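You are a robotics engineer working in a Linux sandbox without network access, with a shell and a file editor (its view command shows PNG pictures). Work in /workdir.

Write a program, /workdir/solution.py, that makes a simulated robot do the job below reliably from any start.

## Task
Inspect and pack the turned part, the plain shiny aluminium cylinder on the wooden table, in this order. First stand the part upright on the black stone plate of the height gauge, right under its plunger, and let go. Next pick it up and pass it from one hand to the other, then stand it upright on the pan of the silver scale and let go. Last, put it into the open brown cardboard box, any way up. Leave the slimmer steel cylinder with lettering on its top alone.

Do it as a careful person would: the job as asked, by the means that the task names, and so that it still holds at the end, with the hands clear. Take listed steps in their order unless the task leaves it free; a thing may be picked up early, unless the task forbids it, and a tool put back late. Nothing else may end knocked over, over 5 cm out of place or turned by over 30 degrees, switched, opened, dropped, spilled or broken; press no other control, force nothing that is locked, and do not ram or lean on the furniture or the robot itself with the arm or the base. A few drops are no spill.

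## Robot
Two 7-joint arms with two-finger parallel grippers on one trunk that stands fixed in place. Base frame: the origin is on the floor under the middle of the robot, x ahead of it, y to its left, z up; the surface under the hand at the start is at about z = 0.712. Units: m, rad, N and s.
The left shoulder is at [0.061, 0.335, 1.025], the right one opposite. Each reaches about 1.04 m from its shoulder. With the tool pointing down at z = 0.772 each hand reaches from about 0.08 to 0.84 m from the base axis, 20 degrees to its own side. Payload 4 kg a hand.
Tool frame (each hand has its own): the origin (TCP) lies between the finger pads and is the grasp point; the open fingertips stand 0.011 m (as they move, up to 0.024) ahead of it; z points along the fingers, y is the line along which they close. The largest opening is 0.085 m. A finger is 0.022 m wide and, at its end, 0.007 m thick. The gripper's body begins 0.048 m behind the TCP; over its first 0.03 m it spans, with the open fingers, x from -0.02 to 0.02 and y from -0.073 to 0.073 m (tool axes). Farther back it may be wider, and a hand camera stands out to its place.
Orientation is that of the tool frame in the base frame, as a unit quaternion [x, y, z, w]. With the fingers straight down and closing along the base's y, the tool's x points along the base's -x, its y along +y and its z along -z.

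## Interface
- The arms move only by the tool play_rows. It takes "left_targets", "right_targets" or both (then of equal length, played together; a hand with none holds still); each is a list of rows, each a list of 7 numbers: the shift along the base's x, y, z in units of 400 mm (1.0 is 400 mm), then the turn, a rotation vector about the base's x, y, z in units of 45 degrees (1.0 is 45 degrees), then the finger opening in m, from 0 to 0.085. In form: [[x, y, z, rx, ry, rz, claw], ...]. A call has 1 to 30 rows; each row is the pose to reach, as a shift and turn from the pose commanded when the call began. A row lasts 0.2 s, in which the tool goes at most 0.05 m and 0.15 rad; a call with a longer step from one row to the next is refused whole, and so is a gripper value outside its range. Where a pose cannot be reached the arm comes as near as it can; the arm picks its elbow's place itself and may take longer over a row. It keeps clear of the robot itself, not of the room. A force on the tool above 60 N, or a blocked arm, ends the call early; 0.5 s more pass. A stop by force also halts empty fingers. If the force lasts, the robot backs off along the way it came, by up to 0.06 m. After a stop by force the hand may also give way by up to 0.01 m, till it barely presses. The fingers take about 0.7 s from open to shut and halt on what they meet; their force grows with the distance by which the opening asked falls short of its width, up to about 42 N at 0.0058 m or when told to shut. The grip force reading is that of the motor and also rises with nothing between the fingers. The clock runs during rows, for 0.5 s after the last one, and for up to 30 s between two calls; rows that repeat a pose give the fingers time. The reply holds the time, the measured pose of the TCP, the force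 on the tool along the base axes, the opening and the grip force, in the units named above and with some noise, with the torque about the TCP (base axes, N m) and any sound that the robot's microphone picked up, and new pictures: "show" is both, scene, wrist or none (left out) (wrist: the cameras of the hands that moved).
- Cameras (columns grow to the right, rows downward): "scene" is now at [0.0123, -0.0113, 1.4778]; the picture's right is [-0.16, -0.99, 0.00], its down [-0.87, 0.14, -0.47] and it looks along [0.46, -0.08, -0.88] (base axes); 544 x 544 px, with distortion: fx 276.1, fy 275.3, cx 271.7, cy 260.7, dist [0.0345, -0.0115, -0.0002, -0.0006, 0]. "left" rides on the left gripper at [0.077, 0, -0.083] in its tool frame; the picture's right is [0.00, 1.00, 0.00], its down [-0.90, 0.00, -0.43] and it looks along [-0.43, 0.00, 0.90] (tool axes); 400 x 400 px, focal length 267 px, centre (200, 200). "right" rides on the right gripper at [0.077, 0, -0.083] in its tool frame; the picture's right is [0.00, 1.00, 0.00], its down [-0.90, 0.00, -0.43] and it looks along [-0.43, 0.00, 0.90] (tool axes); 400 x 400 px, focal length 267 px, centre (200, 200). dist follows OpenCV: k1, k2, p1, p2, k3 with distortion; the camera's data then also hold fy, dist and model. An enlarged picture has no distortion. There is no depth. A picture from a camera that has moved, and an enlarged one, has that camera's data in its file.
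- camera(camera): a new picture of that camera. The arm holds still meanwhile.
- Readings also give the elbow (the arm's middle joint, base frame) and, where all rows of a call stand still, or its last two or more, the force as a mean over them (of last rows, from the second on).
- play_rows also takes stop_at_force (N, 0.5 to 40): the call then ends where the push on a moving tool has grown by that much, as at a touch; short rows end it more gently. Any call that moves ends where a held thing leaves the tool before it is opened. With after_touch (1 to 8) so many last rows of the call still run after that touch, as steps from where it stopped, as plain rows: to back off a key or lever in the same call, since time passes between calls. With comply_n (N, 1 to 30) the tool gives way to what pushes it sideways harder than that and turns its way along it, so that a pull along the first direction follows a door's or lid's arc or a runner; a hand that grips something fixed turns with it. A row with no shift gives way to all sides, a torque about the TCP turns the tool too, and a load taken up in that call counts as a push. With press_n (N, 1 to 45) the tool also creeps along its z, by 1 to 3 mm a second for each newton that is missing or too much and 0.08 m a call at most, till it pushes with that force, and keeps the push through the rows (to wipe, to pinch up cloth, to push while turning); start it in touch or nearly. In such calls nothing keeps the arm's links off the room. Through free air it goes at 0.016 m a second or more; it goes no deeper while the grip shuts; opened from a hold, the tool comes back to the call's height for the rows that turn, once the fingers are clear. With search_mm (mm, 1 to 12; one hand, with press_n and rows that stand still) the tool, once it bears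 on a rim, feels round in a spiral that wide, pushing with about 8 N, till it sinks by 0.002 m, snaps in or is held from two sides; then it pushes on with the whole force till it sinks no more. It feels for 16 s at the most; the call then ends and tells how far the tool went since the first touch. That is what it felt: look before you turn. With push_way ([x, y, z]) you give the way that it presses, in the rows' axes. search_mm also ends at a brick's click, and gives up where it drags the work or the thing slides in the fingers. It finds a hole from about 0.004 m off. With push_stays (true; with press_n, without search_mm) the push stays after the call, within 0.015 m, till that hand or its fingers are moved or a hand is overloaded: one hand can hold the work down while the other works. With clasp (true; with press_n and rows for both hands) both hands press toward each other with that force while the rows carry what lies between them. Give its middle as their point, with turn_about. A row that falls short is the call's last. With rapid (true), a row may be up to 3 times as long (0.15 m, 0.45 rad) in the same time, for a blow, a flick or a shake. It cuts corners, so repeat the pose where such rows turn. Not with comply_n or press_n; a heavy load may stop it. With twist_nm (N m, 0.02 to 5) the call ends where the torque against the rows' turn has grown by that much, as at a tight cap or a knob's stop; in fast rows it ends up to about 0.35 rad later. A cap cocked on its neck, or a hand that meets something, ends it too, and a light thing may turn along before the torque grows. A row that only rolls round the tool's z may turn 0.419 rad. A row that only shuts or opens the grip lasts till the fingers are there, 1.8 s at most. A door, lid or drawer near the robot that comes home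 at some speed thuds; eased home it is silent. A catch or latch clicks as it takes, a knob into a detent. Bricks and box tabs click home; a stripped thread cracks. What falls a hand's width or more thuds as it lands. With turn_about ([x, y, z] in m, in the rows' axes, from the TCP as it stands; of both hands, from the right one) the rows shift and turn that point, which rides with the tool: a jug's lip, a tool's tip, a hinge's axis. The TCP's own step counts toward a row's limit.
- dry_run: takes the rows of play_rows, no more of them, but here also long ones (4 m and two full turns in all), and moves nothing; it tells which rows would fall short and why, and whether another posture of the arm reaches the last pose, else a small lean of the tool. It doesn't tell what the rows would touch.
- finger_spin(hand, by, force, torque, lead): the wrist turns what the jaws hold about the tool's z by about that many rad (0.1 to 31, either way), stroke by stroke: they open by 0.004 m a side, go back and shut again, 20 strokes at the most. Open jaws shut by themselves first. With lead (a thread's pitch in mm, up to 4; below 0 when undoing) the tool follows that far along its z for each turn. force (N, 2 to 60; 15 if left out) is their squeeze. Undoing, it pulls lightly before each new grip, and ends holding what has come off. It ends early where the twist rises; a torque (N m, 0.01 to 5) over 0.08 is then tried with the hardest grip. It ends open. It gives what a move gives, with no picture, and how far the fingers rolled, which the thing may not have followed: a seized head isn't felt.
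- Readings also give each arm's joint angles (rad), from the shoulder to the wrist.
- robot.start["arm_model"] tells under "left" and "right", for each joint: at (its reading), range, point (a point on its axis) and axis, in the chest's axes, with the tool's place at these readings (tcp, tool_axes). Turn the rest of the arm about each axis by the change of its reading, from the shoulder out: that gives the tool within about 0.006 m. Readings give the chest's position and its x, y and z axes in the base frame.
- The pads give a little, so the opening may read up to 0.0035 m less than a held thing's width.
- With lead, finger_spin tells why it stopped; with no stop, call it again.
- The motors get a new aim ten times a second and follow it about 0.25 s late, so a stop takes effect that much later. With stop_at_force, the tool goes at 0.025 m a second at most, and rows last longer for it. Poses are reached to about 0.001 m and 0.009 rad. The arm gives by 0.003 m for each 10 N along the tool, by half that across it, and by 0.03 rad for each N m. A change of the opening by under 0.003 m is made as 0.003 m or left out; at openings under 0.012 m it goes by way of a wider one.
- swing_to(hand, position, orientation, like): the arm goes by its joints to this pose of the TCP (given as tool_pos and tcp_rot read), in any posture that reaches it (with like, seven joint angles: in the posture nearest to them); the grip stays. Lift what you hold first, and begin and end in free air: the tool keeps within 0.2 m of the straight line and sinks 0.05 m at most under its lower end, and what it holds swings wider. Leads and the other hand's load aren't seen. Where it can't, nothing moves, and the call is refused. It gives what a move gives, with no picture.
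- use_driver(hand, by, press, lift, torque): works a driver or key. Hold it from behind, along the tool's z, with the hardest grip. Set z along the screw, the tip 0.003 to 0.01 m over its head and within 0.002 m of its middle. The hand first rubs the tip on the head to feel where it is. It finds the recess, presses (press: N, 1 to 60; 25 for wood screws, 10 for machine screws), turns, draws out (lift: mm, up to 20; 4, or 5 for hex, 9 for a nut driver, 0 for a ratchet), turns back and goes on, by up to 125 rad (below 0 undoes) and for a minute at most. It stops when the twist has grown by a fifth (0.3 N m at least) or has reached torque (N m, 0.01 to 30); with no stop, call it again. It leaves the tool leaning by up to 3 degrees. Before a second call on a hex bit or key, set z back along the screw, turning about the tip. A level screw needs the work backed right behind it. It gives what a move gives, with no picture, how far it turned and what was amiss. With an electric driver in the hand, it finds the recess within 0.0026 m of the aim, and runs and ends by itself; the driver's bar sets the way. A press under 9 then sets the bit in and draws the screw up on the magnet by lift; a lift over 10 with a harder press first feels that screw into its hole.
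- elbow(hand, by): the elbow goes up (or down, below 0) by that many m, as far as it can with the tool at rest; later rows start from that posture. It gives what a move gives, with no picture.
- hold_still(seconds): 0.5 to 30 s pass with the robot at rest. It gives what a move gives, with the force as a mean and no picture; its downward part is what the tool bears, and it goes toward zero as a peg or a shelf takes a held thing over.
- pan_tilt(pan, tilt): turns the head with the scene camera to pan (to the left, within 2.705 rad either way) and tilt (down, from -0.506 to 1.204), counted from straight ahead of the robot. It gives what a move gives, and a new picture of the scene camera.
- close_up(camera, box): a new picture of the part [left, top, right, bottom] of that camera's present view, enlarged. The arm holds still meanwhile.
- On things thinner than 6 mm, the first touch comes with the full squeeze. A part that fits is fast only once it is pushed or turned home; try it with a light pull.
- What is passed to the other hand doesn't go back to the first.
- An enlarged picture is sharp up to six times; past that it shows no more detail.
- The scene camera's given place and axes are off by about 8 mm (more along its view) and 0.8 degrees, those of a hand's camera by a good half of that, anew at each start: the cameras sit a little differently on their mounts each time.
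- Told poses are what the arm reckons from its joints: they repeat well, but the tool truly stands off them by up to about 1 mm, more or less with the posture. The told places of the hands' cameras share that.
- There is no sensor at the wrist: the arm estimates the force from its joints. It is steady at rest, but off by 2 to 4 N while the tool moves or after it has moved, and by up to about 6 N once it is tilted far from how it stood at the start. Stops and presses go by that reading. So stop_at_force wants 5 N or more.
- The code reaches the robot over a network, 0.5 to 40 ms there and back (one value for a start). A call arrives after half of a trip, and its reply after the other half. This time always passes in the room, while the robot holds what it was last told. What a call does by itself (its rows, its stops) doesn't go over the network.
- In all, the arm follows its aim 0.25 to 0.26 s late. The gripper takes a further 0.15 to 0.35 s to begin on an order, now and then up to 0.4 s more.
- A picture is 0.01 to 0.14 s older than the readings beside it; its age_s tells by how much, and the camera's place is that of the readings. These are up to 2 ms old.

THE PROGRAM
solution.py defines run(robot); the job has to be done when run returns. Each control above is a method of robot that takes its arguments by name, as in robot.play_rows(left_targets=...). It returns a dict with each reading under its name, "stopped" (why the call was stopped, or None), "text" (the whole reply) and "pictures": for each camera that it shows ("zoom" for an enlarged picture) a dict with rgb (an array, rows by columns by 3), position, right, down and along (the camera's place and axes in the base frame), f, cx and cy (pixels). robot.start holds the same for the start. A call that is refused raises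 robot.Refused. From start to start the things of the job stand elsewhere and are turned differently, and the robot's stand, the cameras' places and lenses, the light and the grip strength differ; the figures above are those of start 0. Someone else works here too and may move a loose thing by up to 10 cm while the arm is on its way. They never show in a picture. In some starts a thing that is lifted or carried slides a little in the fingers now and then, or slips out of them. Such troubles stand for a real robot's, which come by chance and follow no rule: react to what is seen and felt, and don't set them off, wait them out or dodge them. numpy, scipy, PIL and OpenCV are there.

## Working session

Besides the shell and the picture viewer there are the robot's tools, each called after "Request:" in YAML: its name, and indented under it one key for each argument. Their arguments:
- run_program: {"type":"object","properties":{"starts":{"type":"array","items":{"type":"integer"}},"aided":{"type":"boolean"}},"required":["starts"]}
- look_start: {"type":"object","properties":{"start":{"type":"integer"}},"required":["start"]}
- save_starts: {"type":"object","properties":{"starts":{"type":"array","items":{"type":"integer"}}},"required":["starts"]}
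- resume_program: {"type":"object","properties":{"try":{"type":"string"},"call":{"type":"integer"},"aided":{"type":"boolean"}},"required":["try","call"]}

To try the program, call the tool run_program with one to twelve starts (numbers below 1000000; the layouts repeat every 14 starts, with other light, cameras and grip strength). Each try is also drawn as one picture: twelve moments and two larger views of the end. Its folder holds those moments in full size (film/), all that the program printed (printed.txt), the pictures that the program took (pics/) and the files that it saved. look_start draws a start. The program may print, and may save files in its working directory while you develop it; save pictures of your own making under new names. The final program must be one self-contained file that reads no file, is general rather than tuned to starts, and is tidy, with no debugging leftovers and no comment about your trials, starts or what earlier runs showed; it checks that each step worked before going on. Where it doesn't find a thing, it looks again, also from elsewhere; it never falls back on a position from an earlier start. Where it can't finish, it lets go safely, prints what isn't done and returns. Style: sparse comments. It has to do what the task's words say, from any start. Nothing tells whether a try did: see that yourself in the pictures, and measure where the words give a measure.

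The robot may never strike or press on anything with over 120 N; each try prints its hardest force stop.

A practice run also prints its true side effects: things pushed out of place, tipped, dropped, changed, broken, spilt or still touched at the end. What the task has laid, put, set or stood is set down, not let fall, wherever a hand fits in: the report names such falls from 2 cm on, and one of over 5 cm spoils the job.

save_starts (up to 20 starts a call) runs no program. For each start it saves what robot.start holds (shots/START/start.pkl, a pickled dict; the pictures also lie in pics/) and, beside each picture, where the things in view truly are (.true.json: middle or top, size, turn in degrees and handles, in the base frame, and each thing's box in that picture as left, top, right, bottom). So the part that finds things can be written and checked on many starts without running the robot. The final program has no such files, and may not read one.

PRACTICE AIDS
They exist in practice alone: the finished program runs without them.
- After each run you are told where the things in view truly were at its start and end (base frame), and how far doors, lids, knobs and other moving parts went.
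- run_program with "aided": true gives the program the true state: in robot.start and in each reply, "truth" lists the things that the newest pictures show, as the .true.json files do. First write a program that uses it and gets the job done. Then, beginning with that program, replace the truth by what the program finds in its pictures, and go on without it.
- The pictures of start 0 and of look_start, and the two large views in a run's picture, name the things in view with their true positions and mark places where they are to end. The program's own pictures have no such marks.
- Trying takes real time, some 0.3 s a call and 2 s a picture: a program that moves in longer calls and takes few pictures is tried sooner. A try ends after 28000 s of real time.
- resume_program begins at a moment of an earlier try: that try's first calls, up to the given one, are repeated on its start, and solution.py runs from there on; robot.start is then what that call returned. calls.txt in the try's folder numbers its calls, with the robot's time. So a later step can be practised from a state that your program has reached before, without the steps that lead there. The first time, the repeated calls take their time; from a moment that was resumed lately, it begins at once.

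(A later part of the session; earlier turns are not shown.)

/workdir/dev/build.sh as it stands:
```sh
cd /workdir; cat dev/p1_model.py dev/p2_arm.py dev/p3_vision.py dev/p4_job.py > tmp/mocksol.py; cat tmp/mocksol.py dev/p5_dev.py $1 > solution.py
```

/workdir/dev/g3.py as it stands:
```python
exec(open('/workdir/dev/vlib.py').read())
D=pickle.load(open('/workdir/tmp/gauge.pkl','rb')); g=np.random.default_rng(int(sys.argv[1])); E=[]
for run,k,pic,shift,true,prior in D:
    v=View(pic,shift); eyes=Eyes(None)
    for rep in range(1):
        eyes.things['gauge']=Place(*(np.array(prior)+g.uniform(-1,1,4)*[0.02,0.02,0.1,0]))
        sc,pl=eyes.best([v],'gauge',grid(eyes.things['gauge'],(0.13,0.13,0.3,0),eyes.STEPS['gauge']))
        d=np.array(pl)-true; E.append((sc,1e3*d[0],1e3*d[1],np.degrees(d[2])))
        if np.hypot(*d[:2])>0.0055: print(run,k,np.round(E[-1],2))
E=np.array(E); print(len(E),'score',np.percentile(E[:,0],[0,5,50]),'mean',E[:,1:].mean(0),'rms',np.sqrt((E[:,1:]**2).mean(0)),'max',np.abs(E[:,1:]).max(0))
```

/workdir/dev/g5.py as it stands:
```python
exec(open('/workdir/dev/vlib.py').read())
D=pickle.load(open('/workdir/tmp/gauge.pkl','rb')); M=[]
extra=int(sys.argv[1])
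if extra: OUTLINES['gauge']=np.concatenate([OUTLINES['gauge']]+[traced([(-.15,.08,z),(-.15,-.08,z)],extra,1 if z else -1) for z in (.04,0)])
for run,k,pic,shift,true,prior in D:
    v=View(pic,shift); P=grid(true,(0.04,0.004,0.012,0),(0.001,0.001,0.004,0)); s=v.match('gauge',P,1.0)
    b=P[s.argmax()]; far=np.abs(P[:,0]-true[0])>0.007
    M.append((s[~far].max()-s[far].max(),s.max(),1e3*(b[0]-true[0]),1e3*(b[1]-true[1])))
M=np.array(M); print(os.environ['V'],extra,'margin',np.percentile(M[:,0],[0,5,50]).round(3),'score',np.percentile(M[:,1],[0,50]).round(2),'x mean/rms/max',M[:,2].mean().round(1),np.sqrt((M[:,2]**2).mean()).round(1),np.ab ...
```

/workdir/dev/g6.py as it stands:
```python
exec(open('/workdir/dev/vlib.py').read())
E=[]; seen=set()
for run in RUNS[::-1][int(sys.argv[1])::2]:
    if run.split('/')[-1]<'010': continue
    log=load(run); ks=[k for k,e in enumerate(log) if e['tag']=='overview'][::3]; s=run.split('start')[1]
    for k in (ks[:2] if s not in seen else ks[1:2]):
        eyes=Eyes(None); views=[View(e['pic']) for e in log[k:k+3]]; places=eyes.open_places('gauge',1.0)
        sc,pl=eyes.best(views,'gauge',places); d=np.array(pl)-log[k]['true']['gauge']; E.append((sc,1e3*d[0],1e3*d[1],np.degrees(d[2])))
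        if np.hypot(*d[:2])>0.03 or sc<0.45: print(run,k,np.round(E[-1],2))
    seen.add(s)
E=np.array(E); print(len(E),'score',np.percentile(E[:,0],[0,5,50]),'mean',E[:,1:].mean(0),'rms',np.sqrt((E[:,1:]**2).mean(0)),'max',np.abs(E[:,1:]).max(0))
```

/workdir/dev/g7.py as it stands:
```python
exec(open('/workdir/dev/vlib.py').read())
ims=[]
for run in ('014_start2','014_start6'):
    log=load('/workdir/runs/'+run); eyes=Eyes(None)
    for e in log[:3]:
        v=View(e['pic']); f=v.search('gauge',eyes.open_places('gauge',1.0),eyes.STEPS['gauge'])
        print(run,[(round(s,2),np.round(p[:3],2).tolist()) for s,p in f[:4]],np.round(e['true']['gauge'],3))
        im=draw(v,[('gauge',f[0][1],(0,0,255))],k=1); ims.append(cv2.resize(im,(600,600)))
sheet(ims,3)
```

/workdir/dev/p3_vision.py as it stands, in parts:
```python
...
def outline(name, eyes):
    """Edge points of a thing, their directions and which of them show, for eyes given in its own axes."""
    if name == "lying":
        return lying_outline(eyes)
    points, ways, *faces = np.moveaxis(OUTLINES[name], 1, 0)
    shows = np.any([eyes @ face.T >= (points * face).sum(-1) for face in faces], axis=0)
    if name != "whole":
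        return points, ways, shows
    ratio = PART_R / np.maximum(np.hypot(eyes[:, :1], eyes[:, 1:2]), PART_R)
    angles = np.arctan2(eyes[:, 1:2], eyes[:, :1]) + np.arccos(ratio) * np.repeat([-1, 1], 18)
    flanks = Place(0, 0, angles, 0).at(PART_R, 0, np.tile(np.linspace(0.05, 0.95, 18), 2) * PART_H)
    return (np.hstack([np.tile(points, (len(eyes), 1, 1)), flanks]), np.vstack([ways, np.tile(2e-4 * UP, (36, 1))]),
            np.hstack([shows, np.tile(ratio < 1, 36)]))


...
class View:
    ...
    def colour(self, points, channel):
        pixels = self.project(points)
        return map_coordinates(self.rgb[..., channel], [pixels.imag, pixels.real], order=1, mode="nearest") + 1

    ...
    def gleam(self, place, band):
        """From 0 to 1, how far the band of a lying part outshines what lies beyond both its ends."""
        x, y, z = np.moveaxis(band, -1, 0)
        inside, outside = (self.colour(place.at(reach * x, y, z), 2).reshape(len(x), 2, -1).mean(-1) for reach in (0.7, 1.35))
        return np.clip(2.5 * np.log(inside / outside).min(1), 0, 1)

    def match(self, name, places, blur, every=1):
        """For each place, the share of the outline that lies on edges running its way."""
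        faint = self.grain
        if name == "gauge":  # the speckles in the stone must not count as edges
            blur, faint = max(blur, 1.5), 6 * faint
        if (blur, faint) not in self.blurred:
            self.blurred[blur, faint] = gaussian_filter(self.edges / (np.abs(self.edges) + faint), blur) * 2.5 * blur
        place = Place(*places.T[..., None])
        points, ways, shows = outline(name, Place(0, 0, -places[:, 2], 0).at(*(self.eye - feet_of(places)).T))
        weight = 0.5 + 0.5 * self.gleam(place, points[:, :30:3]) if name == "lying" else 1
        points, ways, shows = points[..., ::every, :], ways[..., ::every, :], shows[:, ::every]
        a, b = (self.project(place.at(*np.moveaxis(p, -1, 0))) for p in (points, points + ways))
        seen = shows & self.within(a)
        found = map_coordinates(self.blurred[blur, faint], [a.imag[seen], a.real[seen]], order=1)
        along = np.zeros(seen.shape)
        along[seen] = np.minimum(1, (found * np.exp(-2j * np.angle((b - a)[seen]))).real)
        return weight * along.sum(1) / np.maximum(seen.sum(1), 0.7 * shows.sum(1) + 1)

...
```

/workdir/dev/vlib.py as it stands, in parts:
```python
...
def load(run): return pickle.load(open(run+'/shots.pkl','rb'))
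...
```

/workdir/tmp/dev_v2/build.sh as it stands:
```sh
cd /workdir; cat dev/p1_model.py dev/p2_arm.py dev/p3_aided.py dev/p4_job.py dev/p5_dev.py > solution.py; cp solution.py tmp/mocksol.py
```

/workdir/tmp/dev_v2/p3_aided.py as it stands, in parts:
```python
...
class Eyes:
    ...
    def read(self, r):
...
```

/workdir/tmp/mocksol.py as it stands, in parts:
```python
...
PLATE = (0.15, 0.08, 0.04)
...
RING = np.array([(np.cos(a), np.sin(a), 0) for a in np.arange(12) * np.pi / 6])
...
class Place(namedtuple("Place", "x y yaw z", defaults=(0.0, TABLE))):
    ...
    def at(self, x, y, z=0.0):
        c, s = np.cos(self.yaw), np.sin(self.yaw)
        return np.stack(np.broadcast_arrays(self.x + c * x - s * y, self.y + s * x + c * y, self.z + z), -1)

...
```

View /workdir/tmp/a.png

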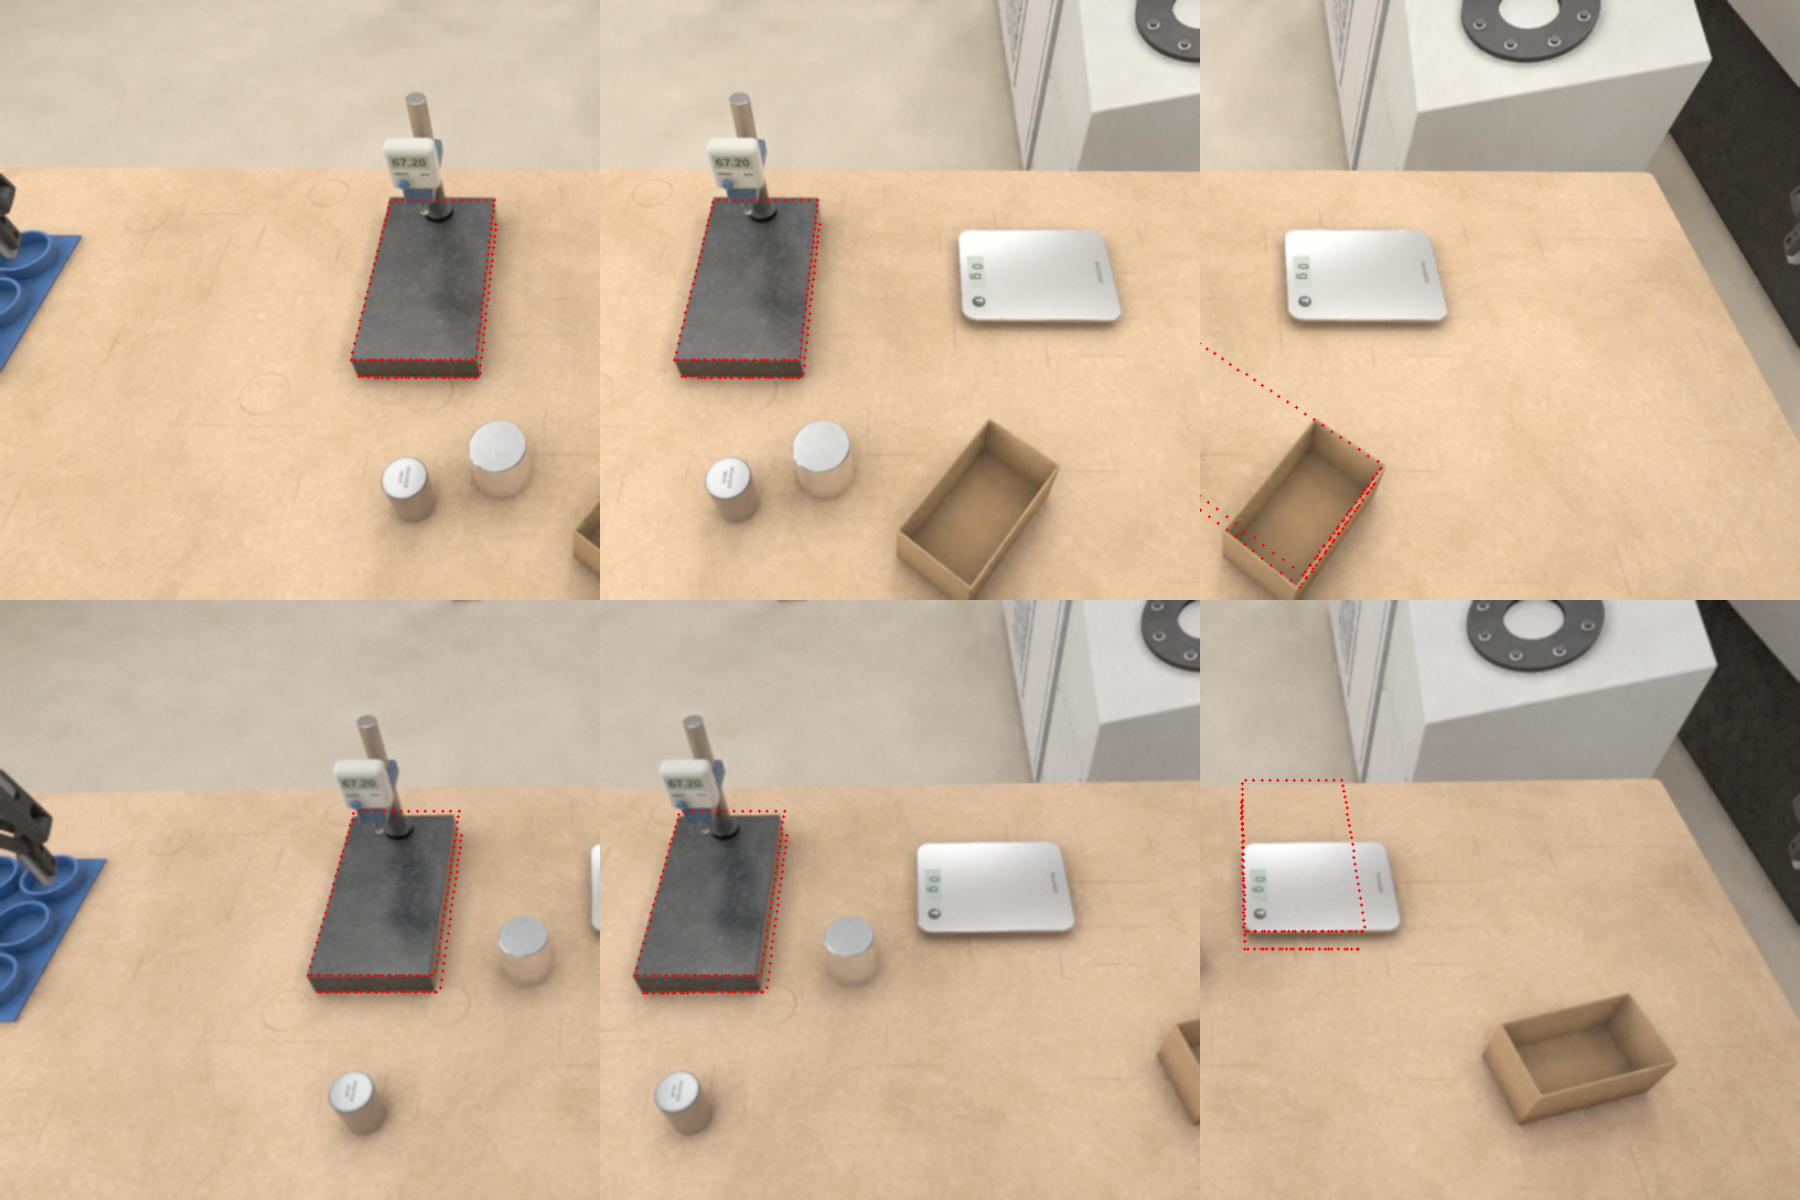

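```bash
cd /workdir; python3 - <<'E'
s=open('dev/p3_vision.py').read()
s=s.replace("""    shows = np.any([eyes @ face.T >= (points * face).sum(-1) for face in faces], axis=0)
""","""    side, end = (eyes @ face.T >= (points * face).sum(-1) for face in faces)
    shows = side ^ end if name == "gauge" else side | end
""")
s=s.replace('''    def match(self, name''','''    def blackness(self, place):
        """From 0 to 1, how much darker a plate is than what lies round it."""
        x, y, _ = (RING * PLATE).T
        inside, outside = (np.median(self.colour(place.at(reach * x, reach * y, PLATE[2]), 0), 1) for reach in (0.7, 1.7))
        return np.clip(1.5 * np.log(outside / inside), 0, 1)

    def match(self, name''')
s=s.replace("""        weight = 0.5 + 0.5 * self.gleam(place, points[:, :30:3]) if name == "lying" else 1
""","""        looks = self.gleam(place, points[:, :30:3]) if name == "lying" else self.blackness(place) if name == "gauge" else 1
""").replace("return weight * along.sum(1)","return (1 + looks) / 2 * along.sum(1)")
open('dev/p3_vision.py','w').write(s)
E
export OMP_NUM_THREADS=1
python3 dev/g3.py 1 & V=x python3 dev/g5.py 0; wait; python3 dev/g7.py | sed 's/np.float64//g'; time (python3 dev/g6.py 0 & python3 dev/g6.py 1; wait)
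```

```text
x 0 margin [0.06  0.153 0.225] score [0.46 0.62] x mean/rms/max -0.4 1.5 3.0000000000000027
109 score [0.4675 0.5035 0.621 ] mean [-0.4303 -0.0648 -0.1142] rms [1.4428 1.1868 0.3026] max [3.5333 2.958  0.7462]
014_start2 [((0.65), [0.69, 0.21, -0.0]), ((0.65), [0.69, 0.21, 0.0]), ((0.65), [0.69, 0.21, 0.0]), ((0.59), [0.71, 0.21, -0.01])] [0.67  0.206 0.    0.712]
014_start2 [((0.64), [0.69, 0.21, 0.0]), ((0.64), [0.69, 0.21, -0.0]), ((0.64), [0.69, 0.21, 0.0]), ((0.58), [0.71, 0.21, -0.01])] [0.67  0.206 0.    0.712]
014_start2 [((0.32), [0.42, -0.01, 0.89]), ((0.32), [0.42, -0.01, 0.89]), ((0.26), [0.28, -0.08, -0.67]), ((0.26), [0.4, 0.01, 0.92])] [0.67  0.206 0.    0.712]
014_start6 [((0.53), [0.66, 0.26, 0.0]), ((0.53), [0.66, 0.26, 0.0]), ((0.53), [0.66, 0.26, 0.0]), ((0.53), [0.66, 0.26, -0.0])] [0.67  0.288 0.    0.712]
014_start6 [((0.53), [0.66, 0.26, 0.0]), ((0.53), [0.66, 0.26, 0.0]), ((0.53), [0.66, 0.26, -0.0]), ((0.53), [0.66, 0.26, 0.0])] [0.67  0.288 0.    0.712]
014_start6 [((0.21), [0.94, -0.13, 0.01]), ((0.18), [0.76, -0.11, 0.0]), ((0.18), [0.76, -0.15, 0.02]), ((0.17), [0.54, -0.41, 0.25])] [0.67  0.288 0.    0.712]
/workdir/runs/014_start6 0 [  0.53  -5.   -29.87   0.  ]
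/workdir/runs/014_start6 17 [  0.53  -5.   -29.87   0.  ]
/workdir/runs/013_start6 34 [  0.53  -4.37 -29.87   0.  ]
/workdir/runs/012_start6 38 [  0.52  -5.   -29.87   0.  ]
/workdir/runs/011_start6 11 [  0.52  -5.   -29.87   0.  ]
34 score [0.5178 0.5246 0.6598] mean [ 4.0588 -4.6287 -0.0211] rms [ 8.9819 14.744   0.4074] max [17.5    29.875   0.7162]
/workdir/runs/013_start9 11 [  0.52  28.75 -19.25  -0.72]
/workdir/runs/012_start9 11 [  0.63  28.13 -19.25  -0.72]
/workdir/runs/011_start9 11 [  0.63  28.13 -19.25  -0.72]
35 score [0.5238 0.6041 0.6436] mean [ 4.4143  1.9536 -0.1432] rms [11.4645 12.3686  0.4842] max [28.75   21.625   1.0743]
real	2m28.747s
user	4m49.541s
sys	0m2.238s
```

```bash
cd /workdir; awk '{print}' runs/014_start0/calls.txt | grep -n -E " 2(1[0-9]|2[0-9]|3[0-4])\.[0-9]" | cut -c1-200 | head -30; python3 - <<'E'
import pickle,glob,re,numpy as np
for what in ('measure part','hold'):
  E=[]
  for d in sorted(glob.glob('runs/01[034]_start*')):
    try: L=pickle.load(open(d+'/shots.pkl','rb'))
    except Exception as e: continue
    k=None
    for line in open(d+'/log.txt'):
        if line.startswith('pic '): k=int(line.split()[1])
        if line.startswith(what):
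            v=[float(x) for x in re.findall(r'-?\d+\.?\d*(?:e-?\d+)?',line)]
            tr=[t for t in L[k]['truth'] or [] if t['name'].startswith('turned')]
            if not tr or tr[0]['tilt']>3: continue
            t=L[k]['true']['part']
            if what=='hold': p=np.array(v[1:4])+v[4:7]
            elif len(v)>4: p=np.array(v[1:5])[[0,1,3]]
            else: continue
            e=1e3*(p-np.array(t)[[0,1,3]]); E.append((v[0],*e))
            if np.linalg.norm(e)>5.5 or v[0]<0.33: print(what,d[5:],k,L[k]['tag'],np.round(E[-1],2))
  E=np.array(E); print(what,len(E),'score min/1%/5%/med',np.percentile(E[:,0],[0,1,5,50]),'rms',np.sqrt((E[:,1:]**2).mean(0)))
E
```

```text
114:114 210.3 s play_rows
115:115 211.5 s play_rows
116:116 212.6 s play_rows
117:117 212.6 s camera
118:118 214.3 s play_rows
119:119 216.4 s play_rows
120:120 219.0 s play_rows
121:121 220.5 s play_rows
122:122 223.0 s play_rows
123:123 224.5 s play_rows
124:124 225.9 s play_rows
125:125 233.3 s swing_to
126:126 234.0 s play_rows
measure part 013_start0 9 take [  0.65 -22.2   -3.     0.  ]
measure part 013_start0 242 inspect [  0.23  21.9   20.7  -78.  ]
measure part 013_start0 258 inspect [ 2.10e-01  2.98e+02  6.72e+02 -3.80e+01]
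measure part 013_start0 272 inspect [ 2.30e-01 -3.46e+02 -4.00e+01 -7.80e+01]
measure part 013_start0 301 inspect [  0.29 112.7   79.2  -78.  ]
measure part 013_start0 317 inspect [ 2.000e-01  2.975e+02  6.720e+02 -3.800e+01]
measure part 013_start0 331 inspect [ 2.30e-01 -3.47e+02 -4.00e+01 -7.80e+01]
measure part 013_start0 360 inspect [  0.28 112.    78.7  -78.  ]
measure part 013_start1 9 take [  0.54  -0.5  -14.2    0.  ]
measure part 013_start1 94 inspect [1.900e-01 1.005e+02 4.810e+02 2.200e+01]
measure part 013_start7 51 take [ 0.28 -0.3   0.3   0.  ]
measure part 013_start7 55 take [ 0.31 -0.3  -0.5   0.  ]
measure part 014_start0 32 take [0.32 0.8  1.2  0.  ]
measure part 014_start11 70 inspect [ 0.66 -6.   -1.5   0.  ]
measure part 014_start2 30 take [ 0.28  0.   -1.    0.  ]
measure part 771 score min/1%/5%/med [0.19 0.28 0.45 0.65] rms [24.28124046 38.65042153  6.62033185]
hold 1043 score min/1%/5%/med [0.35 0.4  0.45 0.58] rms [0.85506219 0.91322446 0.81259854]
```

```bash
cd /workdir; sh dev/build.sh; python3 -c "import ast;ast.parse(open('solution.py').read())"
```

```text
(no output)
```

Request:
run_program:
  starts: [21,22,23,24,25,26,27,28,29,30,31,32]
  aided: true

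```text
start 21: the program ran to its end; ended at 360 s after 232 calls; force stops 0; side effects: none; picture: runs/015_start21/film.png
truly, at the start (base frame, m): turned aluminium part middle [0.497, -0.051, 0.746], turned -179.0 degrees; measuring spot top [0.724, 0.12, 0.752], turned -180.0 degrees; bench scale pan top [0.709, -0.298, 0.73], turned 180.0 degrees; small shipping box middle [0.383, -0.327, 0.751], turned 91.0 degrees; zero button middle [0.711, 0.132, 0.89], slid to -0.0 (shut 0.0, open 0.004); steel setting master middle [0.369, 0.1, 0.746], turned 180.0 degrees; bench scale tare button middle [0.654, -0.194, 0.731], slid to -0.0 (shut 0.0, open 0.002); gauge plunger middle [0.729, 0.12, 0.831], slid to -0.0 (shut 0.0, open 0.01); bench scale middle [0.709, -0.28, 0.721], turned 180.0 degrees; height gauge middle [0.689, 0.12, 0.832], turned -180.0 degrees
truly, at the end (base frame, m): turned aluminium part middle [0.384, -0.327, 0.75], turned 44.0 degrees; measuring spot top [0.724, 0.12, 0.752], turned -180.0 degrees; bench scale pan top [0.709, -0.298, 0.73], turned -180.0 degrees; small shipping box middle [0.383, -0.327, 0.751], turned 91.0 degrees
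truly, parts that move: zero button slides from 0 (shut) to 4 (open) mm: -0 at the start, -0 to -0 on the way, -0 at the end; bench scale tare button slides from 0 (shut) to 2 (open) mm: -0 at the start, -0 to -0 on the way, -0 at the end; gauge plunger slides from 0 (shut) to 10 (open) mm: -0 at the start, -0 to 0.8 on the way, -0 at the end
Trouble: the part slipped out of the left hand
Done.

start 22: the program ran to its end; ended at 617 s after 380 calls; force stops 0; side effects: none; picture: runs/015_start22/film.png
truly, at the start (base frame, m): turned aluminium part middle [0.726, -0.092, 0.746], turned -146.0 degrees; measuring spot top [0.887, 0.22, 0.752], turned 180.0 degrees; bench scale pan top [0.872, -0.198, 0.73], turned 180.0 degrees; small shipping box middle [0.441, -0.146, 0.751], turned -172.0 degrees; steel setting master middle [0.532, 0.2, 0.746], turned 180.0 degrees
truly, at the end (base frame, m): turned aluminium part middle [0.443, -0.147, 0.75], turned 166.0 degrees; measuring spot top [0.887, 0.22, 0.752], turned 180.0 degrees; bench scale pan top [0.872, -0.198, 0.73], turned 180.0 degrees; small shipping box middle [0.441, -0.146, 0.751], turned -172.0 degrees
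truly, parts that move: bench scale tare button slides from 0 (shut) to 2 (open) mm: -0 at the start, -0 to -0 on the way, -0 at the end; gauge plunger slides from 0 (shut) to 10 (open) mm: -0 at the start, -0 to 0.8 on the way, -0 at the end; zero button slides from 0 (shut) to 4 (open) mm: -0 at the start, -0 to -0 on the way, -0 at the end
Trouble: the part has slid in the left hand
Trouble: the part has slid in the left hand
Trouble: the part has slid in the left hand
Trouble: the part has slid in the right hand
Done.

start 23: the program ran to its end; ended at 477 s after 286 calls; force stops 0; side effects: none; picture: runs/015_start23/film.png
truly, at the start (base frame, m): turned aluminium part middle [0.389, -0.009, 0.746], turned 121.0 degrees; measuring spot top [0.755, 0.098, 0.752], turned 180.0 degrees; bench scale pan top [0.74, -0.32, 0.73], turned 180.0 degrees; small shipping box middle [0.445, -0.276, 0.751], turned -63.0 degrees; zero button middle [0.742, 0.11, 0.89], slid to -0.0 (shut 0.0, open 0.004); gauge plunger middle [0.76, 0.098, 0.831], slid to -0.0 (shut 0.0, open 0.01); steel setting master middle [0.4, 0.078, 0.746], turned 180.0 degrees; height gauge middle [0.72, 0.098, 0.832], turned 180.0 degrees; bench scale tare button middle [0.685, -0.216, 0.731], slid to -0.0 (shut 0.0, open 0.002)
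truly, at the end (base frame, m): turned aluminium part middle [0.446, -0.277, 0.75], turned 29.0 degrees; measuring spot top [0.755, 0.098, 0.752], turned 180.0 degrees; bench scale pan top [0.74, -0.32, 0.73], turned 180.0 degrees; small shipping box middle [0.445, -0.276, 0.751], turned -63.0 degrees
truly, parts that move: zero button slides from 0 (shut) to 4 (open) mm: -0 at the start, -0 to -0 on the way, -0 at the end; gauge plunger slides from 0 (shut) to 10 (open) mm: -0 at the start, -0 to 0.8 on the way, -0 at the end; bench scale tare button slides from 0 (shut) to 2 (open) mm: -0 at the start, -0 to -0 on the way, -0 at the end
Trouble: the part has slid in the left hand
Trouble: the part has slid in the left hand
Trouble: the part has slid in the right hand
Done.

start 24: the program ran to its end; ended at 235 s after 161 calls; force stops 0; side effects: none; picture: runs/015_start24/film.png
truly, at the start (base frame, m): turned aluminium part middle [0.401, -0.086, 0.746], turned 76.0 degrees; measuring spot top [0.755, 0.115, 0.752], turned 180.0 degrees; bench scale pan top [0.74, -0.303, 0.73], turned 180.0 degrees; small shipping box middle [0.438, -0.324, 0.751], turned -59.0 degrees; steel setting master middle [0.4, 0.095, 0.746], turned 180.0 degrees; zero button middle [0.742, 0.127, 0.89], slid to -0.0 (shut 0.0, open 0.004); bench scale tare button middle [0.685, -0.199, 0.731], slid to -0.0 (shut 0.0, open 0.002); bench scale middle [0.74, -0.285, 0.721], turned 180.0 degrees
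truly, at the end (base frame, m): turned aluminium part middle [0.438, -0.325, 0.75], turned -13.0 degrees; measuring spot top [0.755, 0.115, 0.752], turned 180.0 degrees; bench scale pan top [0.74, -0.303, 0.73], turned 180.0 degrees; small shipping box middle [0.438, -0.324, 0.751], turned -59.0 degrees
truly, parts that move: zero button slides from 0 (shut) to 4 (open) mm: -0 at the start, -0 to -0 on the way, -0 at the end; bench scale tare button slides from 0 (shut) to 2 (open) mm: -0 at the start, -0 to -0 on the way, -0 at the end; gauge plunger slides from 0 (shut) to 10 (open) mm: -0 at the start, -0 to 0.8 on the way, -0 at the end
Done.

start 25: the program ran to its end; ended at 1212 s after 703 calls; force stops 0; side effects: none; picture: runs/015_start25/film.png
truly, at the start (base frame, m): turned aluminium part middle [0.691, 0.118, 0.746], turned 179.0 degrees; measuring spot top [0.805, 0.252, 0.752], turned 180.0 degrees; bench scale pan top [0.79, -0.166, 0.73], turned 180.0 degrees; small shipping box middle [0.495, -0.216, 0.751], turned 173.0 degrees; steel setting master middle [0.45, 0.232, 0.746], turned 180.0 degrees; zero button middle [0.792, 0.264, 0.89], slid to -0.0 (shut 0.0, open 0.004); gauge plunger middle [0.81, 0.252, 0.831], slid to -0.0 (shut 0.0, open 0.01); height gauge middle [0.77, 0.252, 0.832], turned 180.0 degrees; bench scale tare button middle [0.735, -0.062, 0.731], slid to -0.0 (shut 0.0, open 0.002)
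truly, at the end (base frame, m): turned aluminium part middle [0.676, -0.211, 0.755], turned 31.0 degrees; measuring spot top [0.805, 0.252, 0.752], turned 180.0 degrees; bench scale pan top [0.79, -0.166, 0.73], turned -180.0 degrees; small shipping box middle [0.495, -0.216, 0.751], turned 173.0 degrees; steel setting master middle [0.45, 0.232, 0.746], turned 180.0 degrees
truly, parts that move: zero button slides from 0 (shut) to 4 (open) mm: -0 at the start, -0 to -0 on the way, -0 at the end; gauge plunger slides from 0 (shut) to 10 (open) mm: -0 at the start, -0 to 0.8 on the way, -0 at the end; bench scale tare button slides from 0 (shut) to 2 (open) mm: -0 at the start, -0 to -0 on the way, -0 at the end
Trouble: the part has slid in the left hand
Trouble: the part slipped out of the left hand
Trouble: the part has slid in the right hand
Trouble: the part slipped out of the right hand
Trouble: the part has slid in the right hand
Trouble: the part has slid in the right hand
Trouble: the part has slid in the right hand
Trouble: the part has slid in the right hand
Trouble: the part has slid in the right hand
Trouble: the part has slid in the right hand
Trouble: the part has slid in the right hand
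Trouble: the part has slid in the right hand
Not done: the part was not put into the box

start 26: the program ran to its end; ended at 257 s after 159 calls; force stops 0; side effects: none; picture: runs/015_start26/film.png
truly, at the start (base frame, m): turned aluminium part middle [0.518, -0.075, 0.746], turned -73.0 degrees; measuring spot top [0.755, 0.214, 0.752], turned 180.0 degrees; bench scale pan top [0.74, -0.204, 0.73], turned 180.0 degrees; small shipping box middle [0.404, -0.358, 0.751], turned -160.0 degrees; gauge plunger middle [0.76, 0.214, 0.831], slid to -0.0 (shut 0.0, open 0.01); steel setting master middle [0.4, 0.194, 0.746], turned 180.0 degrees; bench scale tare button middle [0.685, -0.1, 0.731], slid to -0.0 (shut 0.0, open 0.002); height gauge middle [0.72, 0.214, 0.832], turned 180.0 degrees
truly, at the end (base frame, m): turned aluminium part middle [0.401, -0.361, 0.75], turned 112.0 degrees; measuring spot top [0.755, 0.214, 0.752], turned 180.0 degrees; bench scale pan top [0.74, -0.204, 0.73], turned 180.0 degrees; small shipping box middle [0.404, -0.358, 0.751], turned -160.0 degrees
truly, parts that move: gauge plunger slides from 0 (shut) to 10 (open) mm: -0 at the start, -0 to 0.9 on the way, -0 at the end; bench scale tare button slides from 0 (shut) to 2 (open) mm: -0 at the start, -0 to -0 on the way, -0 at the end; zero button slides from 0 (shut) to 4 (open) mm: -0 at the start, -0 to -0 on the way, -0 at the end
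Done.

start 27: the program ran to its end; ended at 513 s after 288 calls; force stops 0; side effects: none; picture: runs/015_start27/film.png
truly, at the start (base frame, m): turned aluminium part middle [0.45, -0.044, 0.746], turned -140.0 degrees; measuring spot top [0.717, 0.22, 0.752], turned 180.0 degrees; bench scale pan top [0.702, -0.198, 0.73], turned 180.0 degrees; small shipping box middle [0.307, -0.445, 0.751], turned 81.0 degrees; steel setting master middle [0.362, 0.2, 0.746], turned 180.0 degrees; zero button middle [0.704, 0.232, 0.89], slid to -0.0 (shut 0.0, open 0.004); gauge plunger middle [0.722, 0.22, 0.831], slid to -0.0 (shut 0.0, open 0.01); bench scale tare button middle [0.647, -0.094, 0.731], slid to -0.0 (shut 0.0, open 0.002); height gauge middle [0.682, 0.22, 0.832], turned 180.0 degrees
truly, at the end (base frame, m): turned aluminium part middle [0.306, -0.443, 0.75], turned -20.0 degrees; measuring spot top [0.717, 0.22, 0.752], turned 180.0 degrees; bench scale pan top [0.702, -0.198, 0.73], turned 180.0 degrees; small shipping box middle [0.307, -0.445, 0.751], turned 81.0 degrees
truly, parts that move: zero button slides from 0 (shut) to 4 (open) mm: -0 at the start, -0 to -0 on the way, -0 at the end; gauge plunger slides from 0 (shut) to 10 (open) mm: -0 at the start, -0 to 0.8 on the way, -0 at the end; bench scale tare button slides from 0 (shut) to 2 (open) mm: -0 at the start, -0 to -0 on the way, -0 at the end
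Trouble: the part has slid in the left hand
Trouble: the part has slid in the right hand
Trouble: the part has slid in the right hand
Done.

start 28: the program ran to its end; ended at 443 s after 244 calls; force stops 0; side effects: none; picture: runs/015_start28/film.png
truly, at the start (base frame, m): turned aluminium part middle [0.387, 0.115, 0.746], turned 160.0 degrees; measuring spot top [0.65, 0.32, 0.752], turned 180.0 degrees; bench scale pan top [0.635, -0.098, 0.73], turned 180.0 degrees; small shipping box middle [0.371, -0.329, 0.751], turned -114.0 degrees; zero button middle [0.637, 0.332, 0.89], slid to -0.0 (shut 0.0, open 0.004); gauge plunger middle [0.655, 0.32, 0.831], slid to -0.0 (shut 0.0, open 0.01); height gauge middle [0.615, 0.32, 0.832], turned 180.0 degrees; bench scale tare button middle [0.58, 0.006, 0.731], slid to -0.0 (shut 0.0, open 0.002); steel setting master middle [0.295, 0.3, 0.746], turned 180.0 degrees; bench scale middle [0.635, -0.08, 0.721], turned 180.0 degrees
truly, at the end (base frame, m): turned aluminium part middle [0.372, -0.33, 0.75], turned 42.0 degrees; measuring spot top [0.65, 0.32, 0.752], turned 180.0 degrees; bench scale pan top [0.635, -0.098, 0.73], turned 180.0 degrees; small shipping box middle [0.371, -0.329, 0.751], turned -114.0 degrees; steel setting master middle [0.295, 0.3, 0.746], turned 180.0 degrees; height gauge middle [0.615, 0.32, 0.832], turned 180.0 degrees
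truly, parts that move: zero button slides from 0 (shut) to 4 (open) mm: -0 at the start, -0 to -0 on the way, -0 at the end; gauge plunger slides from 0 (shut) to 10 (open) mm: -0 at the start, -0 to 0.9 on the way, -0 at the end; bench scale tare button slides from 0 (shut) to 2 (open) mm: -0 at the start, -0 to -0 on the way, -0 at the end
Trouble: the part has slid in the left hand
Trouble: the part has slid in the left hand
Done.

start 29: the program ran to its end; ended at 685 s after 376 calls; force stops 0; side effects: none; picture: runs/015_start29/film.png
truly, at the start (base frame, m): turned aluminium part middle [0.603, -0.043, 0.746], turned -99.0 degrees; measuring spot top [0.755, 0.305, 0.752], turned 180.0 degrees; bench scale pan top [0.74, -0.113, 0.73], turned 180.0 degrees; small shipping box middle [0.402, -0.347, 0.751], turned -90.0 degrees; bench scale tare button middle [0.685, -0.009, 0.731], slid to -0.0 (shut 0.0, open 0.002); steel setting master middle [0.4, 0.285, 0.746], turned 180.0 degrees; bench scale middle [0.74, -0.095, 0.721], turned 180.0 degrees; height gauge middle [0.72, 0.305, 0.832], turned 180.0 degrees
truly, at the end (base frame, m): turned aluminium part middle [0.401, -0.348, 0.75], turned -163.0 degrees; measuring spot top [0.755, 0.305, 0.752], turned 180.0 degrees; bench scale pan top [0.74, -0.113, 0.73], turned 180.0 degrees; small shipping box middle [0.402, -0.347, 0.751], turned -90.0 degrees; steel setting master middle [0.4, 0.285, 0.746], turned 180.0 degrees
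truly, parts that move: bench scale tare button slides from 0 (shut) to 2 (open) mm: -0 at the start, -0 to -0 on the way, -0 at the end; zero button slides from 0 (shut) to 4 (open) mm: -0 at the start, -0 to -0 on the way, -0 at the end; gauge plunger slides from 0 (shut) to 10 (open) mm: -0 at the start, -0 to 0.8 on the way, -0 at the end
Trouble: the part has slid in the left hand
Trouble: the part has slid in the left hand
Trouble: the part has slid in the left hand
Trouble: the part has slid in the right hand
Done.

start 30: the program ran to its end; ended at 332 s after 196 calls; force stops 0; side effects: none; picture: runs/015_start30/film.png
truly, at the start (base frame, m): turned aluminium part middle [0.389, 0.088, 0.746], turned 89.0 degrees; measuring spot top [0.705, 0.206, 0.752], turned 180.0 degrees; bench scale pan top [0.69, -0.212, 0.73], turned 180.0 degrees; small shipping box middle [0.325, -0.085, 0.751], turned 141.0 degrees; zero button middle [0.692, 0.218, 0.89], slid to -0.0 (shut 0.0, open 0.004); gauge plunger middle [0.71, 0.206, 0.831], slid to -0.0 (shut 0.0, open 0.01); steel setting master middle [0.35, 0.186, 0.746], turned 180.0 degrees; height gauge middle [0.67, 0.206, 0.832], turned 180.0 degrees; bench scale tare button middle [0.635, -0.108, 0.731], slid to -0.0 (shut 0.0, open 0.002); bench scale middle [0.69, -0.194, 0.721], turned 180.0 degrees
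truly, at the end (base frame, m): turned aluminium part middle [0.327, -0.086, 0.75], turned 71.0 degrees; measuring spot top [0.705, 0.206, 0.752], turned 180.0 degrees; bench scale pan top [0.69, -0.212, 0.73], turned 180.0 degrees; small shipping box middle [0.325, -0.085, 0.751], turned 141.0 degrees
truly, parts that move: zero button slides from 0 (shut) to 4 (open) mm: -0 at the start, -0 to -0 on the way, -0 at the end; gauge plunger slides from 0 (shut) to 10 (open) mm: -0 at the start, -0 to 0.8 on the way, -0 at the end; bench scale tare button slides from 0 (shut) to 2 (open) mm: -0 at the start, -0 to -0 on the way, -0 at the end
Trouble: the part has slid in the right hand
Done.

start 31: the program ran to its end; ended at 339 s after 195 calls; force stops 0; side effects: none; picture: runs/015_start31/film.png
truly, at the start (base frame, m): turned aluminium part middle [0.375, 0.069, 0.746], turned 5.0 degrees; measuring spot top [0.705, 0.236, 0.752], turned 180.0 degrees; bench scale pan top [0.69, -0.182, 0.73], turned 180.0 degrees; small shipping box middle [0.442, -0.278, 0.751], turned -157.0 degrees; zero button middle [0.692, 0.248, 0.89], slid to -0.0 (shut 0.0, open 0.004); steel setting master middle [0.35, 0.216, 0.746], turned 180.0 degrees; gauge plunger middle [0.71, 0.236, 0.831], slid to -0.0 (shut 0.0, open 0.01); bench scale tare button middle [0.635, -0.078, 0.731], slid to -0.0 (shut 0.0, open 0.002); bench scale middle [0.69, -0.164, 0.721], turned 180.0 degrees; height gauge middle [0.67, 0.236, 0.832], turned 180.0 degrees
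truly, at the end (base frame, m): turned aluminium part middle [0.44, -0.279, 0.75], turned -152.0 degrees; measuring spot top [0.705, 0.236, 0.752], turned 180.0 degrees; bench scale pan top [0.69, -0.182, 0.73], turned 180.0 degrees; small shipping box middle [0.442, -0.278, 0.751], turned -157.0 degrees; steel setting master middle [0.35, 0.216, 0.746], turned 180.0 degrees
truly, parts that move: zero button slides from 0 (shut) to 4 (open) mm: -0 at the start, -0 to -0 on the way, -0 at the end; gauge plunger slides from 0 (shut) to 10 (open) mm: -0 at the start, -0 to 0.8 on the way, -0 at the end; bench scale tare button slides from 0 (shut) to 2 (open) mm: -0 at the start, -0 to -0 on the way, -0 at the end
Trouble: the part has slid in the right hand
Done.

start 32: the program ran to its end; ended at 317 s after 193 calls; force stops 0; side effects: none; picture: runs/015_start32/film.png
truly, at the start (base frame, m): turned aluminium part middle [0.418, -0.076, 0.746], turned 132.0 degrees; measuring spot top [0.685, 0.22, 0.752], turned -180.0 degrees; bench scale pan top [0.67, -0.198, 0.73], turned 180.0 degrees; small shipping box middle [0.425, -0.354, 0.751], turned -23.0 degrees; gauge plunger middle [0.69, 0.22, 0.831], slid to -0.0 (shut 0.0, open 0.01); steel setting master middle [0.33, 0.2, 0.746], turned 180.0 degrees; height gauge middle [0.65, 0.22, 0.832], turned -180.0 degrees; bench scale tare button middle [0.615, -0.094, 0.731], slid to -0.0 (shut 0.0, open 0.002)
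truly, at the end (base frame, m): turned aluminium part middle [0.426, -0.356, 0.75], turned 64.0 degrees; measuring spot top [0.685, 0.22, 0.752], turned 180.0 degrees; bench scale pan top [0.67, -0.198, 0.73], turned 180.0 degrees; small shipping box middle [0.425, -0.354, 0.751], turned -23.0 degrees
truly, parts that move: gauge plunger slides from 0 (shut) to 10 (open) mm: -0 at the start, -0 to 0.8 on the way, -0 at the end; bench scale tare button slides from 0 (shut) to 2 (open) mm: -0 at the start, -0 to -0 on the way, -0 at the end; zero button slides from 0 (shut) to 4 (open) mm: -0 at the start, -0 to -0 on the way, -0 at the end
Trouble: the part slipped out of the left hand
Done.
```

```bash
cd /workdir/runs/015_start25; grep -v -E "overview|measure (box|scale|gauge|master)|inspect (left|right)" log.txt | awk '/confirm\/weigh/{f=1} f' | cut -c1-170 | head -120
```

```text
pic 81 confirm/weigh right true part [ 0.793  -0.167  -3.0543  0.73  ] (0,)
measure part 0.58 [ 0.7905 -0.1684  0.      0.73  ]
confirm [-0.0006 -0.0011  0.    ]
top grip right [75.     12.8688] True 0.02 [ 0.0131  0.9509 -0.5419  0.9111  0.5046  1.1194 -0.2369]
pic 82 take right true part [ 0.793  -0.167  -3.0543  0.73  ] (0,)
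measure part 0.6 [ 0.794  -0.1669  0.      0.73  ]
pic 83 take right true part [ 0.793  -0.167  -3.0543  0.73  ] (0,)
measure part 0.63 [ 0.7933 -0.1677  0.      0.73  ]
pic 84 take right true part [ 0.793  -0.167  -3.0543  0.73  ] (0,)
measure part 0.54 [ 0.793  -0.1677  0.      0.73  ]
grip 0.0648 21.5
pic 85 measure_hold right true part [ 0.793  -0.168  -3.0718  0.753 ] (0,)
hold right 0.61 [-0.0002 -0.0003 -0.0008] at [ 0.7928 -0.1679  0.7528] t 432.8
pic 86 measure_hold right true part [ 0.753  -0.192  -2.8449  0.73  ] (0,)
hold right 0.54 [ 0.017   0.0095 -0.0277] at [ 0.7364 -0.202   0.756 ] t 434.9
TROUBLE the part has slid in the right hand 417.9 434.9
pic 87 measure_hold right true part [ 0.753  -0.192  -2.8449  0.73  ] (0,)
hold right 0.63 [ 0.0002 -0.0003  0.0011] at [ 0.7534 -0.1925  0.7282] t 436.1
survey part [(np.float64(0.72), array([ 0.761 , -0.1855,  0.    ,  0.73  ])), (0.55, array([ 0.7528, -0.1931,  0.    ,  0.73  ]))]
measure part 0.67 [ 0.754  -0.1935  0.      0.73  ]
top grip right [75.     11.5504] True 0.02 [-0.0749  0.8587 -0.5856  1.1302  0.535   1.0235 -0.3074]
pic 96 take right true part [ 0.752  -0.193  -2.8449  0.73  ] (0,)
measure part 0.51 [ 0.753  -0.1935  0.      0.73  ]
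pic 97 take right true part [ 0.752  -0.193  -2.8449  0.73  ] (0,)
measure part 0.56 [ 0.7525 -0.1933  0.      0.73  ]
pic 98 take right true part [ 0.752  -0.193  -2.8449  0.73  ] (0,)
measure part 0.44 [ 0.753  -0.1935  0.      0.73  ]
grip 0.0648 21.9
pic 99 measure_hold right true part [ 0.754  -0.194  -2.8449  0.754 ] (0,)
hold right 0.62 [-0.0003 -0.0008 -0.0007] at [ 0.7542 -0.1934  0.7542] t 511.8
pic 100 measure_hold right true part [ 0.732  -0.206  -2.7402  0.749 ] (0,)
hold right 0.63 [ 0.      0.0003 -0.0004] at [ 0.7315 -0.2065  0.7488] t 513.4
STOPPED stopped in row 4 (right hand): the held thing left the tool; the commanded pose is now the measured one 0.0008
TROUBLE the part slipped out of the right hand 498.8 515.5
survey part [(np.float64(0.43), array([ 0.684 , -0.2205,  0.    ,  0.712 ])), (0.55, array([ 0.6576, -0.2576,  0.    ,  0.712 ]))]
measure part 0.49 [ 0.6706 -0.2241  0.      0.712 ]
top grip right [90.     10.3214] True 0.02 [-0.0513  0.9238 -0.553   0.9855  0.4458  1.3357 -0.2356]
pic 109 take right true part [ 0.673  -0.224  -2.4958  0.708 ] (19,)
measure part 0.34 [ 0.6651 -0.2251  0.      0.712 ]
pic 110 take right true part [ 0.673  -0.224  -2.4958  0.708 ] (19,)
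measure part 0.24 [ 0.6661 -0.2236  0.      0.712 ]
take again True None
pic 111 take right true part [ 0.673  -0.224  -2.4958  0.708 ] (19,)
measure part 0.32 [ 0.6656 -0.2256  0.      0.712 ]
top grip right [90.     10.2674] True 0.02 [-0.0604  0.9119 -0.5584  1.0139  0.4471  1.3227 -0.2429]
pic 112 take right true part [ 0.673  -0.224  -2.4958  0.708 ] (19,)
measure part 0.33 [ 0.6596 -0.2261  0.      0.712 ]
pic 113 take right true part [ 0.673  -0.224  -2.4958  0.708 ] (19,)
measure part 0.22 [ 0.6576 -0.2269  0.      0.712 ]
take again False None
pic 114 take right true part [ 0.673  -0.224  -2.4958  0.708 ] (19,)
measure part 0.18 [ 0.6461 -0.2351  0.      0.712 ]
take again False None
grip 0.0656 21.4
pic 115 measure_hold right true part [ 0.673  -0.225  -2.4958  0.734 ] (19,)
hold right 0.15 [-0.0032 -0.006   0.0064] at [ 0.6596 -0.2267  0.7391] t 595.9
TROUBLE the part has slid in the right hand 579.4 595.9
pic 116 measure_hold right true part [ 0.673  -0.224  -2.4958  0.734 ] (19,)
hold right 0.15 [0.0065 0.     0.012 ] at [ 0.6596 -0.2265  0.7393] t 597.1
survey part [(np.float64(0.46), array([ 0.685, -0.219,  0.   ,  0.712])), (0.55, array([ 0.6599, -0.2263,  0.    ,  0.712 ]))]
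measure part 0.54 [ 0.6684 -0.2218  0.      0.712 ]
top grip right [90.     10.5683] True 0.02 [-0.0497  0.9197 -0.5548  0.9952  0.4462  1.3313 -0.238 ]
pic 125 take right true part [ 0.673  -0.222  -2.5133  0.708 ] (19,)
measure part 0.32 [ 0.6599 -0.2243  0.      0.712 ]
pic 126 take right true part [ 0.673  -0.222  -2.5133  0.708 ] (19,)
measure part 0.24 [ 0.6574 -0.2256  0.      0.712 ]
take again True None
pic 127 take right true part [ 0.673  -0.222  -2.5133  0.708 ] (19,)
measure part 0.32 [ 0.6604 -0.2243  0.      0.712 ]
top grip right [90.     10.4754] True 0.02 [-0.0644  0.9009 -0.5635  1.0399  0.4484  1.3108 -0.2496]
pic 128 take right true part [ 0.673  -0.222  -2.5133  0.708 ] (19,)
measure part 0.34 [ 0.6604 -0.2238  0.      0.712 ]
pic 129 take right true part [ 0.673  -0.222  -2.5133  0.708 ] (19,)
measure part 0.24 [ 0.6637 -0.2238  0.      0.712 ]
take again False None
pic 130 take right true part [ 0.673  -0.222  -2.5133  0.708 ] (19,)
measure part 0.16 [ 0.6457 -0.2338  0.      0.712 ]
take again False None
grip 0.066 21.4
pic 131 measure_hold right true part [ 0.673  -0.222  -2.5307  0.734 ] (19,)
hold right 0.15 [0.0052 0.     0.0109] at [ 0.6595 -0.2234  0.7391] t 680.5
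TROUBLE the part has slid in the right hand 664.0 680.5
pic 132 measure_hold right true part [ 0.674  -0.222  -2.5307  0.734 ] (19,)
hold right 0.15 [-0.0013 -0.0018  0.0128] at [ 0.6604 -0.2235  0.7398] t 681.8
survey part [(np.float64(0.45), array([ 0.685 , -0.2175,  0.    ,  0.712 ])), (0.55, array([ 0.66  , -0.2241,  0.    ,  0.712 ]))]
measure part 0.51 [ 0.669  -0.2211  0.      0.712 ]
top grip right [90.     10.6225] True 0.02 [-0.0476  0.9214 -0.554   0.9911  0.446   1.3331 -0.237 ]
pic 141 take right true part [ 0.674  -0.221  -2.5307  0.708 ] (20,)
measure part 0.3 [ 0.66   -0.2226  0.      0.712 ]
pic 142 take right true part [ 0.674  -0.221  -2.5307  0.708 ] (20,)
measure part 0.26 [ 0.6573 -0.2234  0.      0.712 ]
take again True None
pic 143 take right true part [ 0.674  -0.221  -2.5307  0.708 ] (20,)
measure part 0.3 [ 0.6595 -0.2221  0.      0.712 ]
pic 144  right true part [ 0.674  -0.221  -2.5307  0.708 ] (20,)
measure part 0.58 [ 0.6675 -0.2211  0.      0.712 ]
top grip right [90.     10.6481] True 0.02 [-0.0495  0.918  -0.5556  0.9993  0.4464  1.3294 -0.2391]
pic 145 take right true part [ 0.674  -0.221  -2.5307  0.708 ] (20,)
measure part 0.33 [ 0.6595 -0.2221  0.      0.712 ]
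pic 146 take right true part [ 0.674  -0.221  -2.5307  0.708 ] (20,)
measure part 0.25 [ 0.6578 -0.2234  0.      0.712 ]
take again False None
pic 147 take right true part [ 0.674  -0.221  -2.5307  0.708 ] (20,)
measure part 0.15 [ 0.6695 -0.2294  0.      0.712 ]
take again False None
grip 0.0664 21.0
pic 148 measure_hold right true part [ 0.674  -0.219  -2.5482  0.734 ] (20,)
hold right 0.16 [0.006 0.    0.012] at [ 0.6591 -0.2214  0.7391] t 770.9
TROUBLE the part has slid in the right hand 750.5 770.9
pic 149 measure_hold right true part [ 0.674  -0.219  -2.5307  0.734 ] (20,)
hold right 0.16 [ 0.006  -0.0003  0.0112] at [ 0.6593 -0.2207  0.7398] t 772.9
survey part [(np.float64(0.42), array([ 0.671, -0.213,  0.   ,  0.712])), (0.55, array([ 0.6596, -0.2217,  0.    ,  0.712 ]))]
measure part 0.54 [ 0.6691 -0.2187  0.      0.712 ]
top grip right [90.     10.8428] True 0.02 [-0.0429  0.9227 -0.5534  0.9881  0.4459  1.3345 -0.2362]
pic 158 take right true part [ 0.674  -0.218  -2.5482  0.708 ] (20,)
measure part 0.29 [ 0.6591 -0.2197  0.      0.712 ]
take again True None
pic 159 take right true part [ 0.674  -0.218  -2.5482  0.708 ] (20,)
measure part 0.3 [ 0.6601 -0.2197  0.      0.712 ]
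top grip right [90.     10.9094] True 0.02 [-0.0559  0.9021 -0.5629  1.037   0.4482  1.3121 -0.2488]
```

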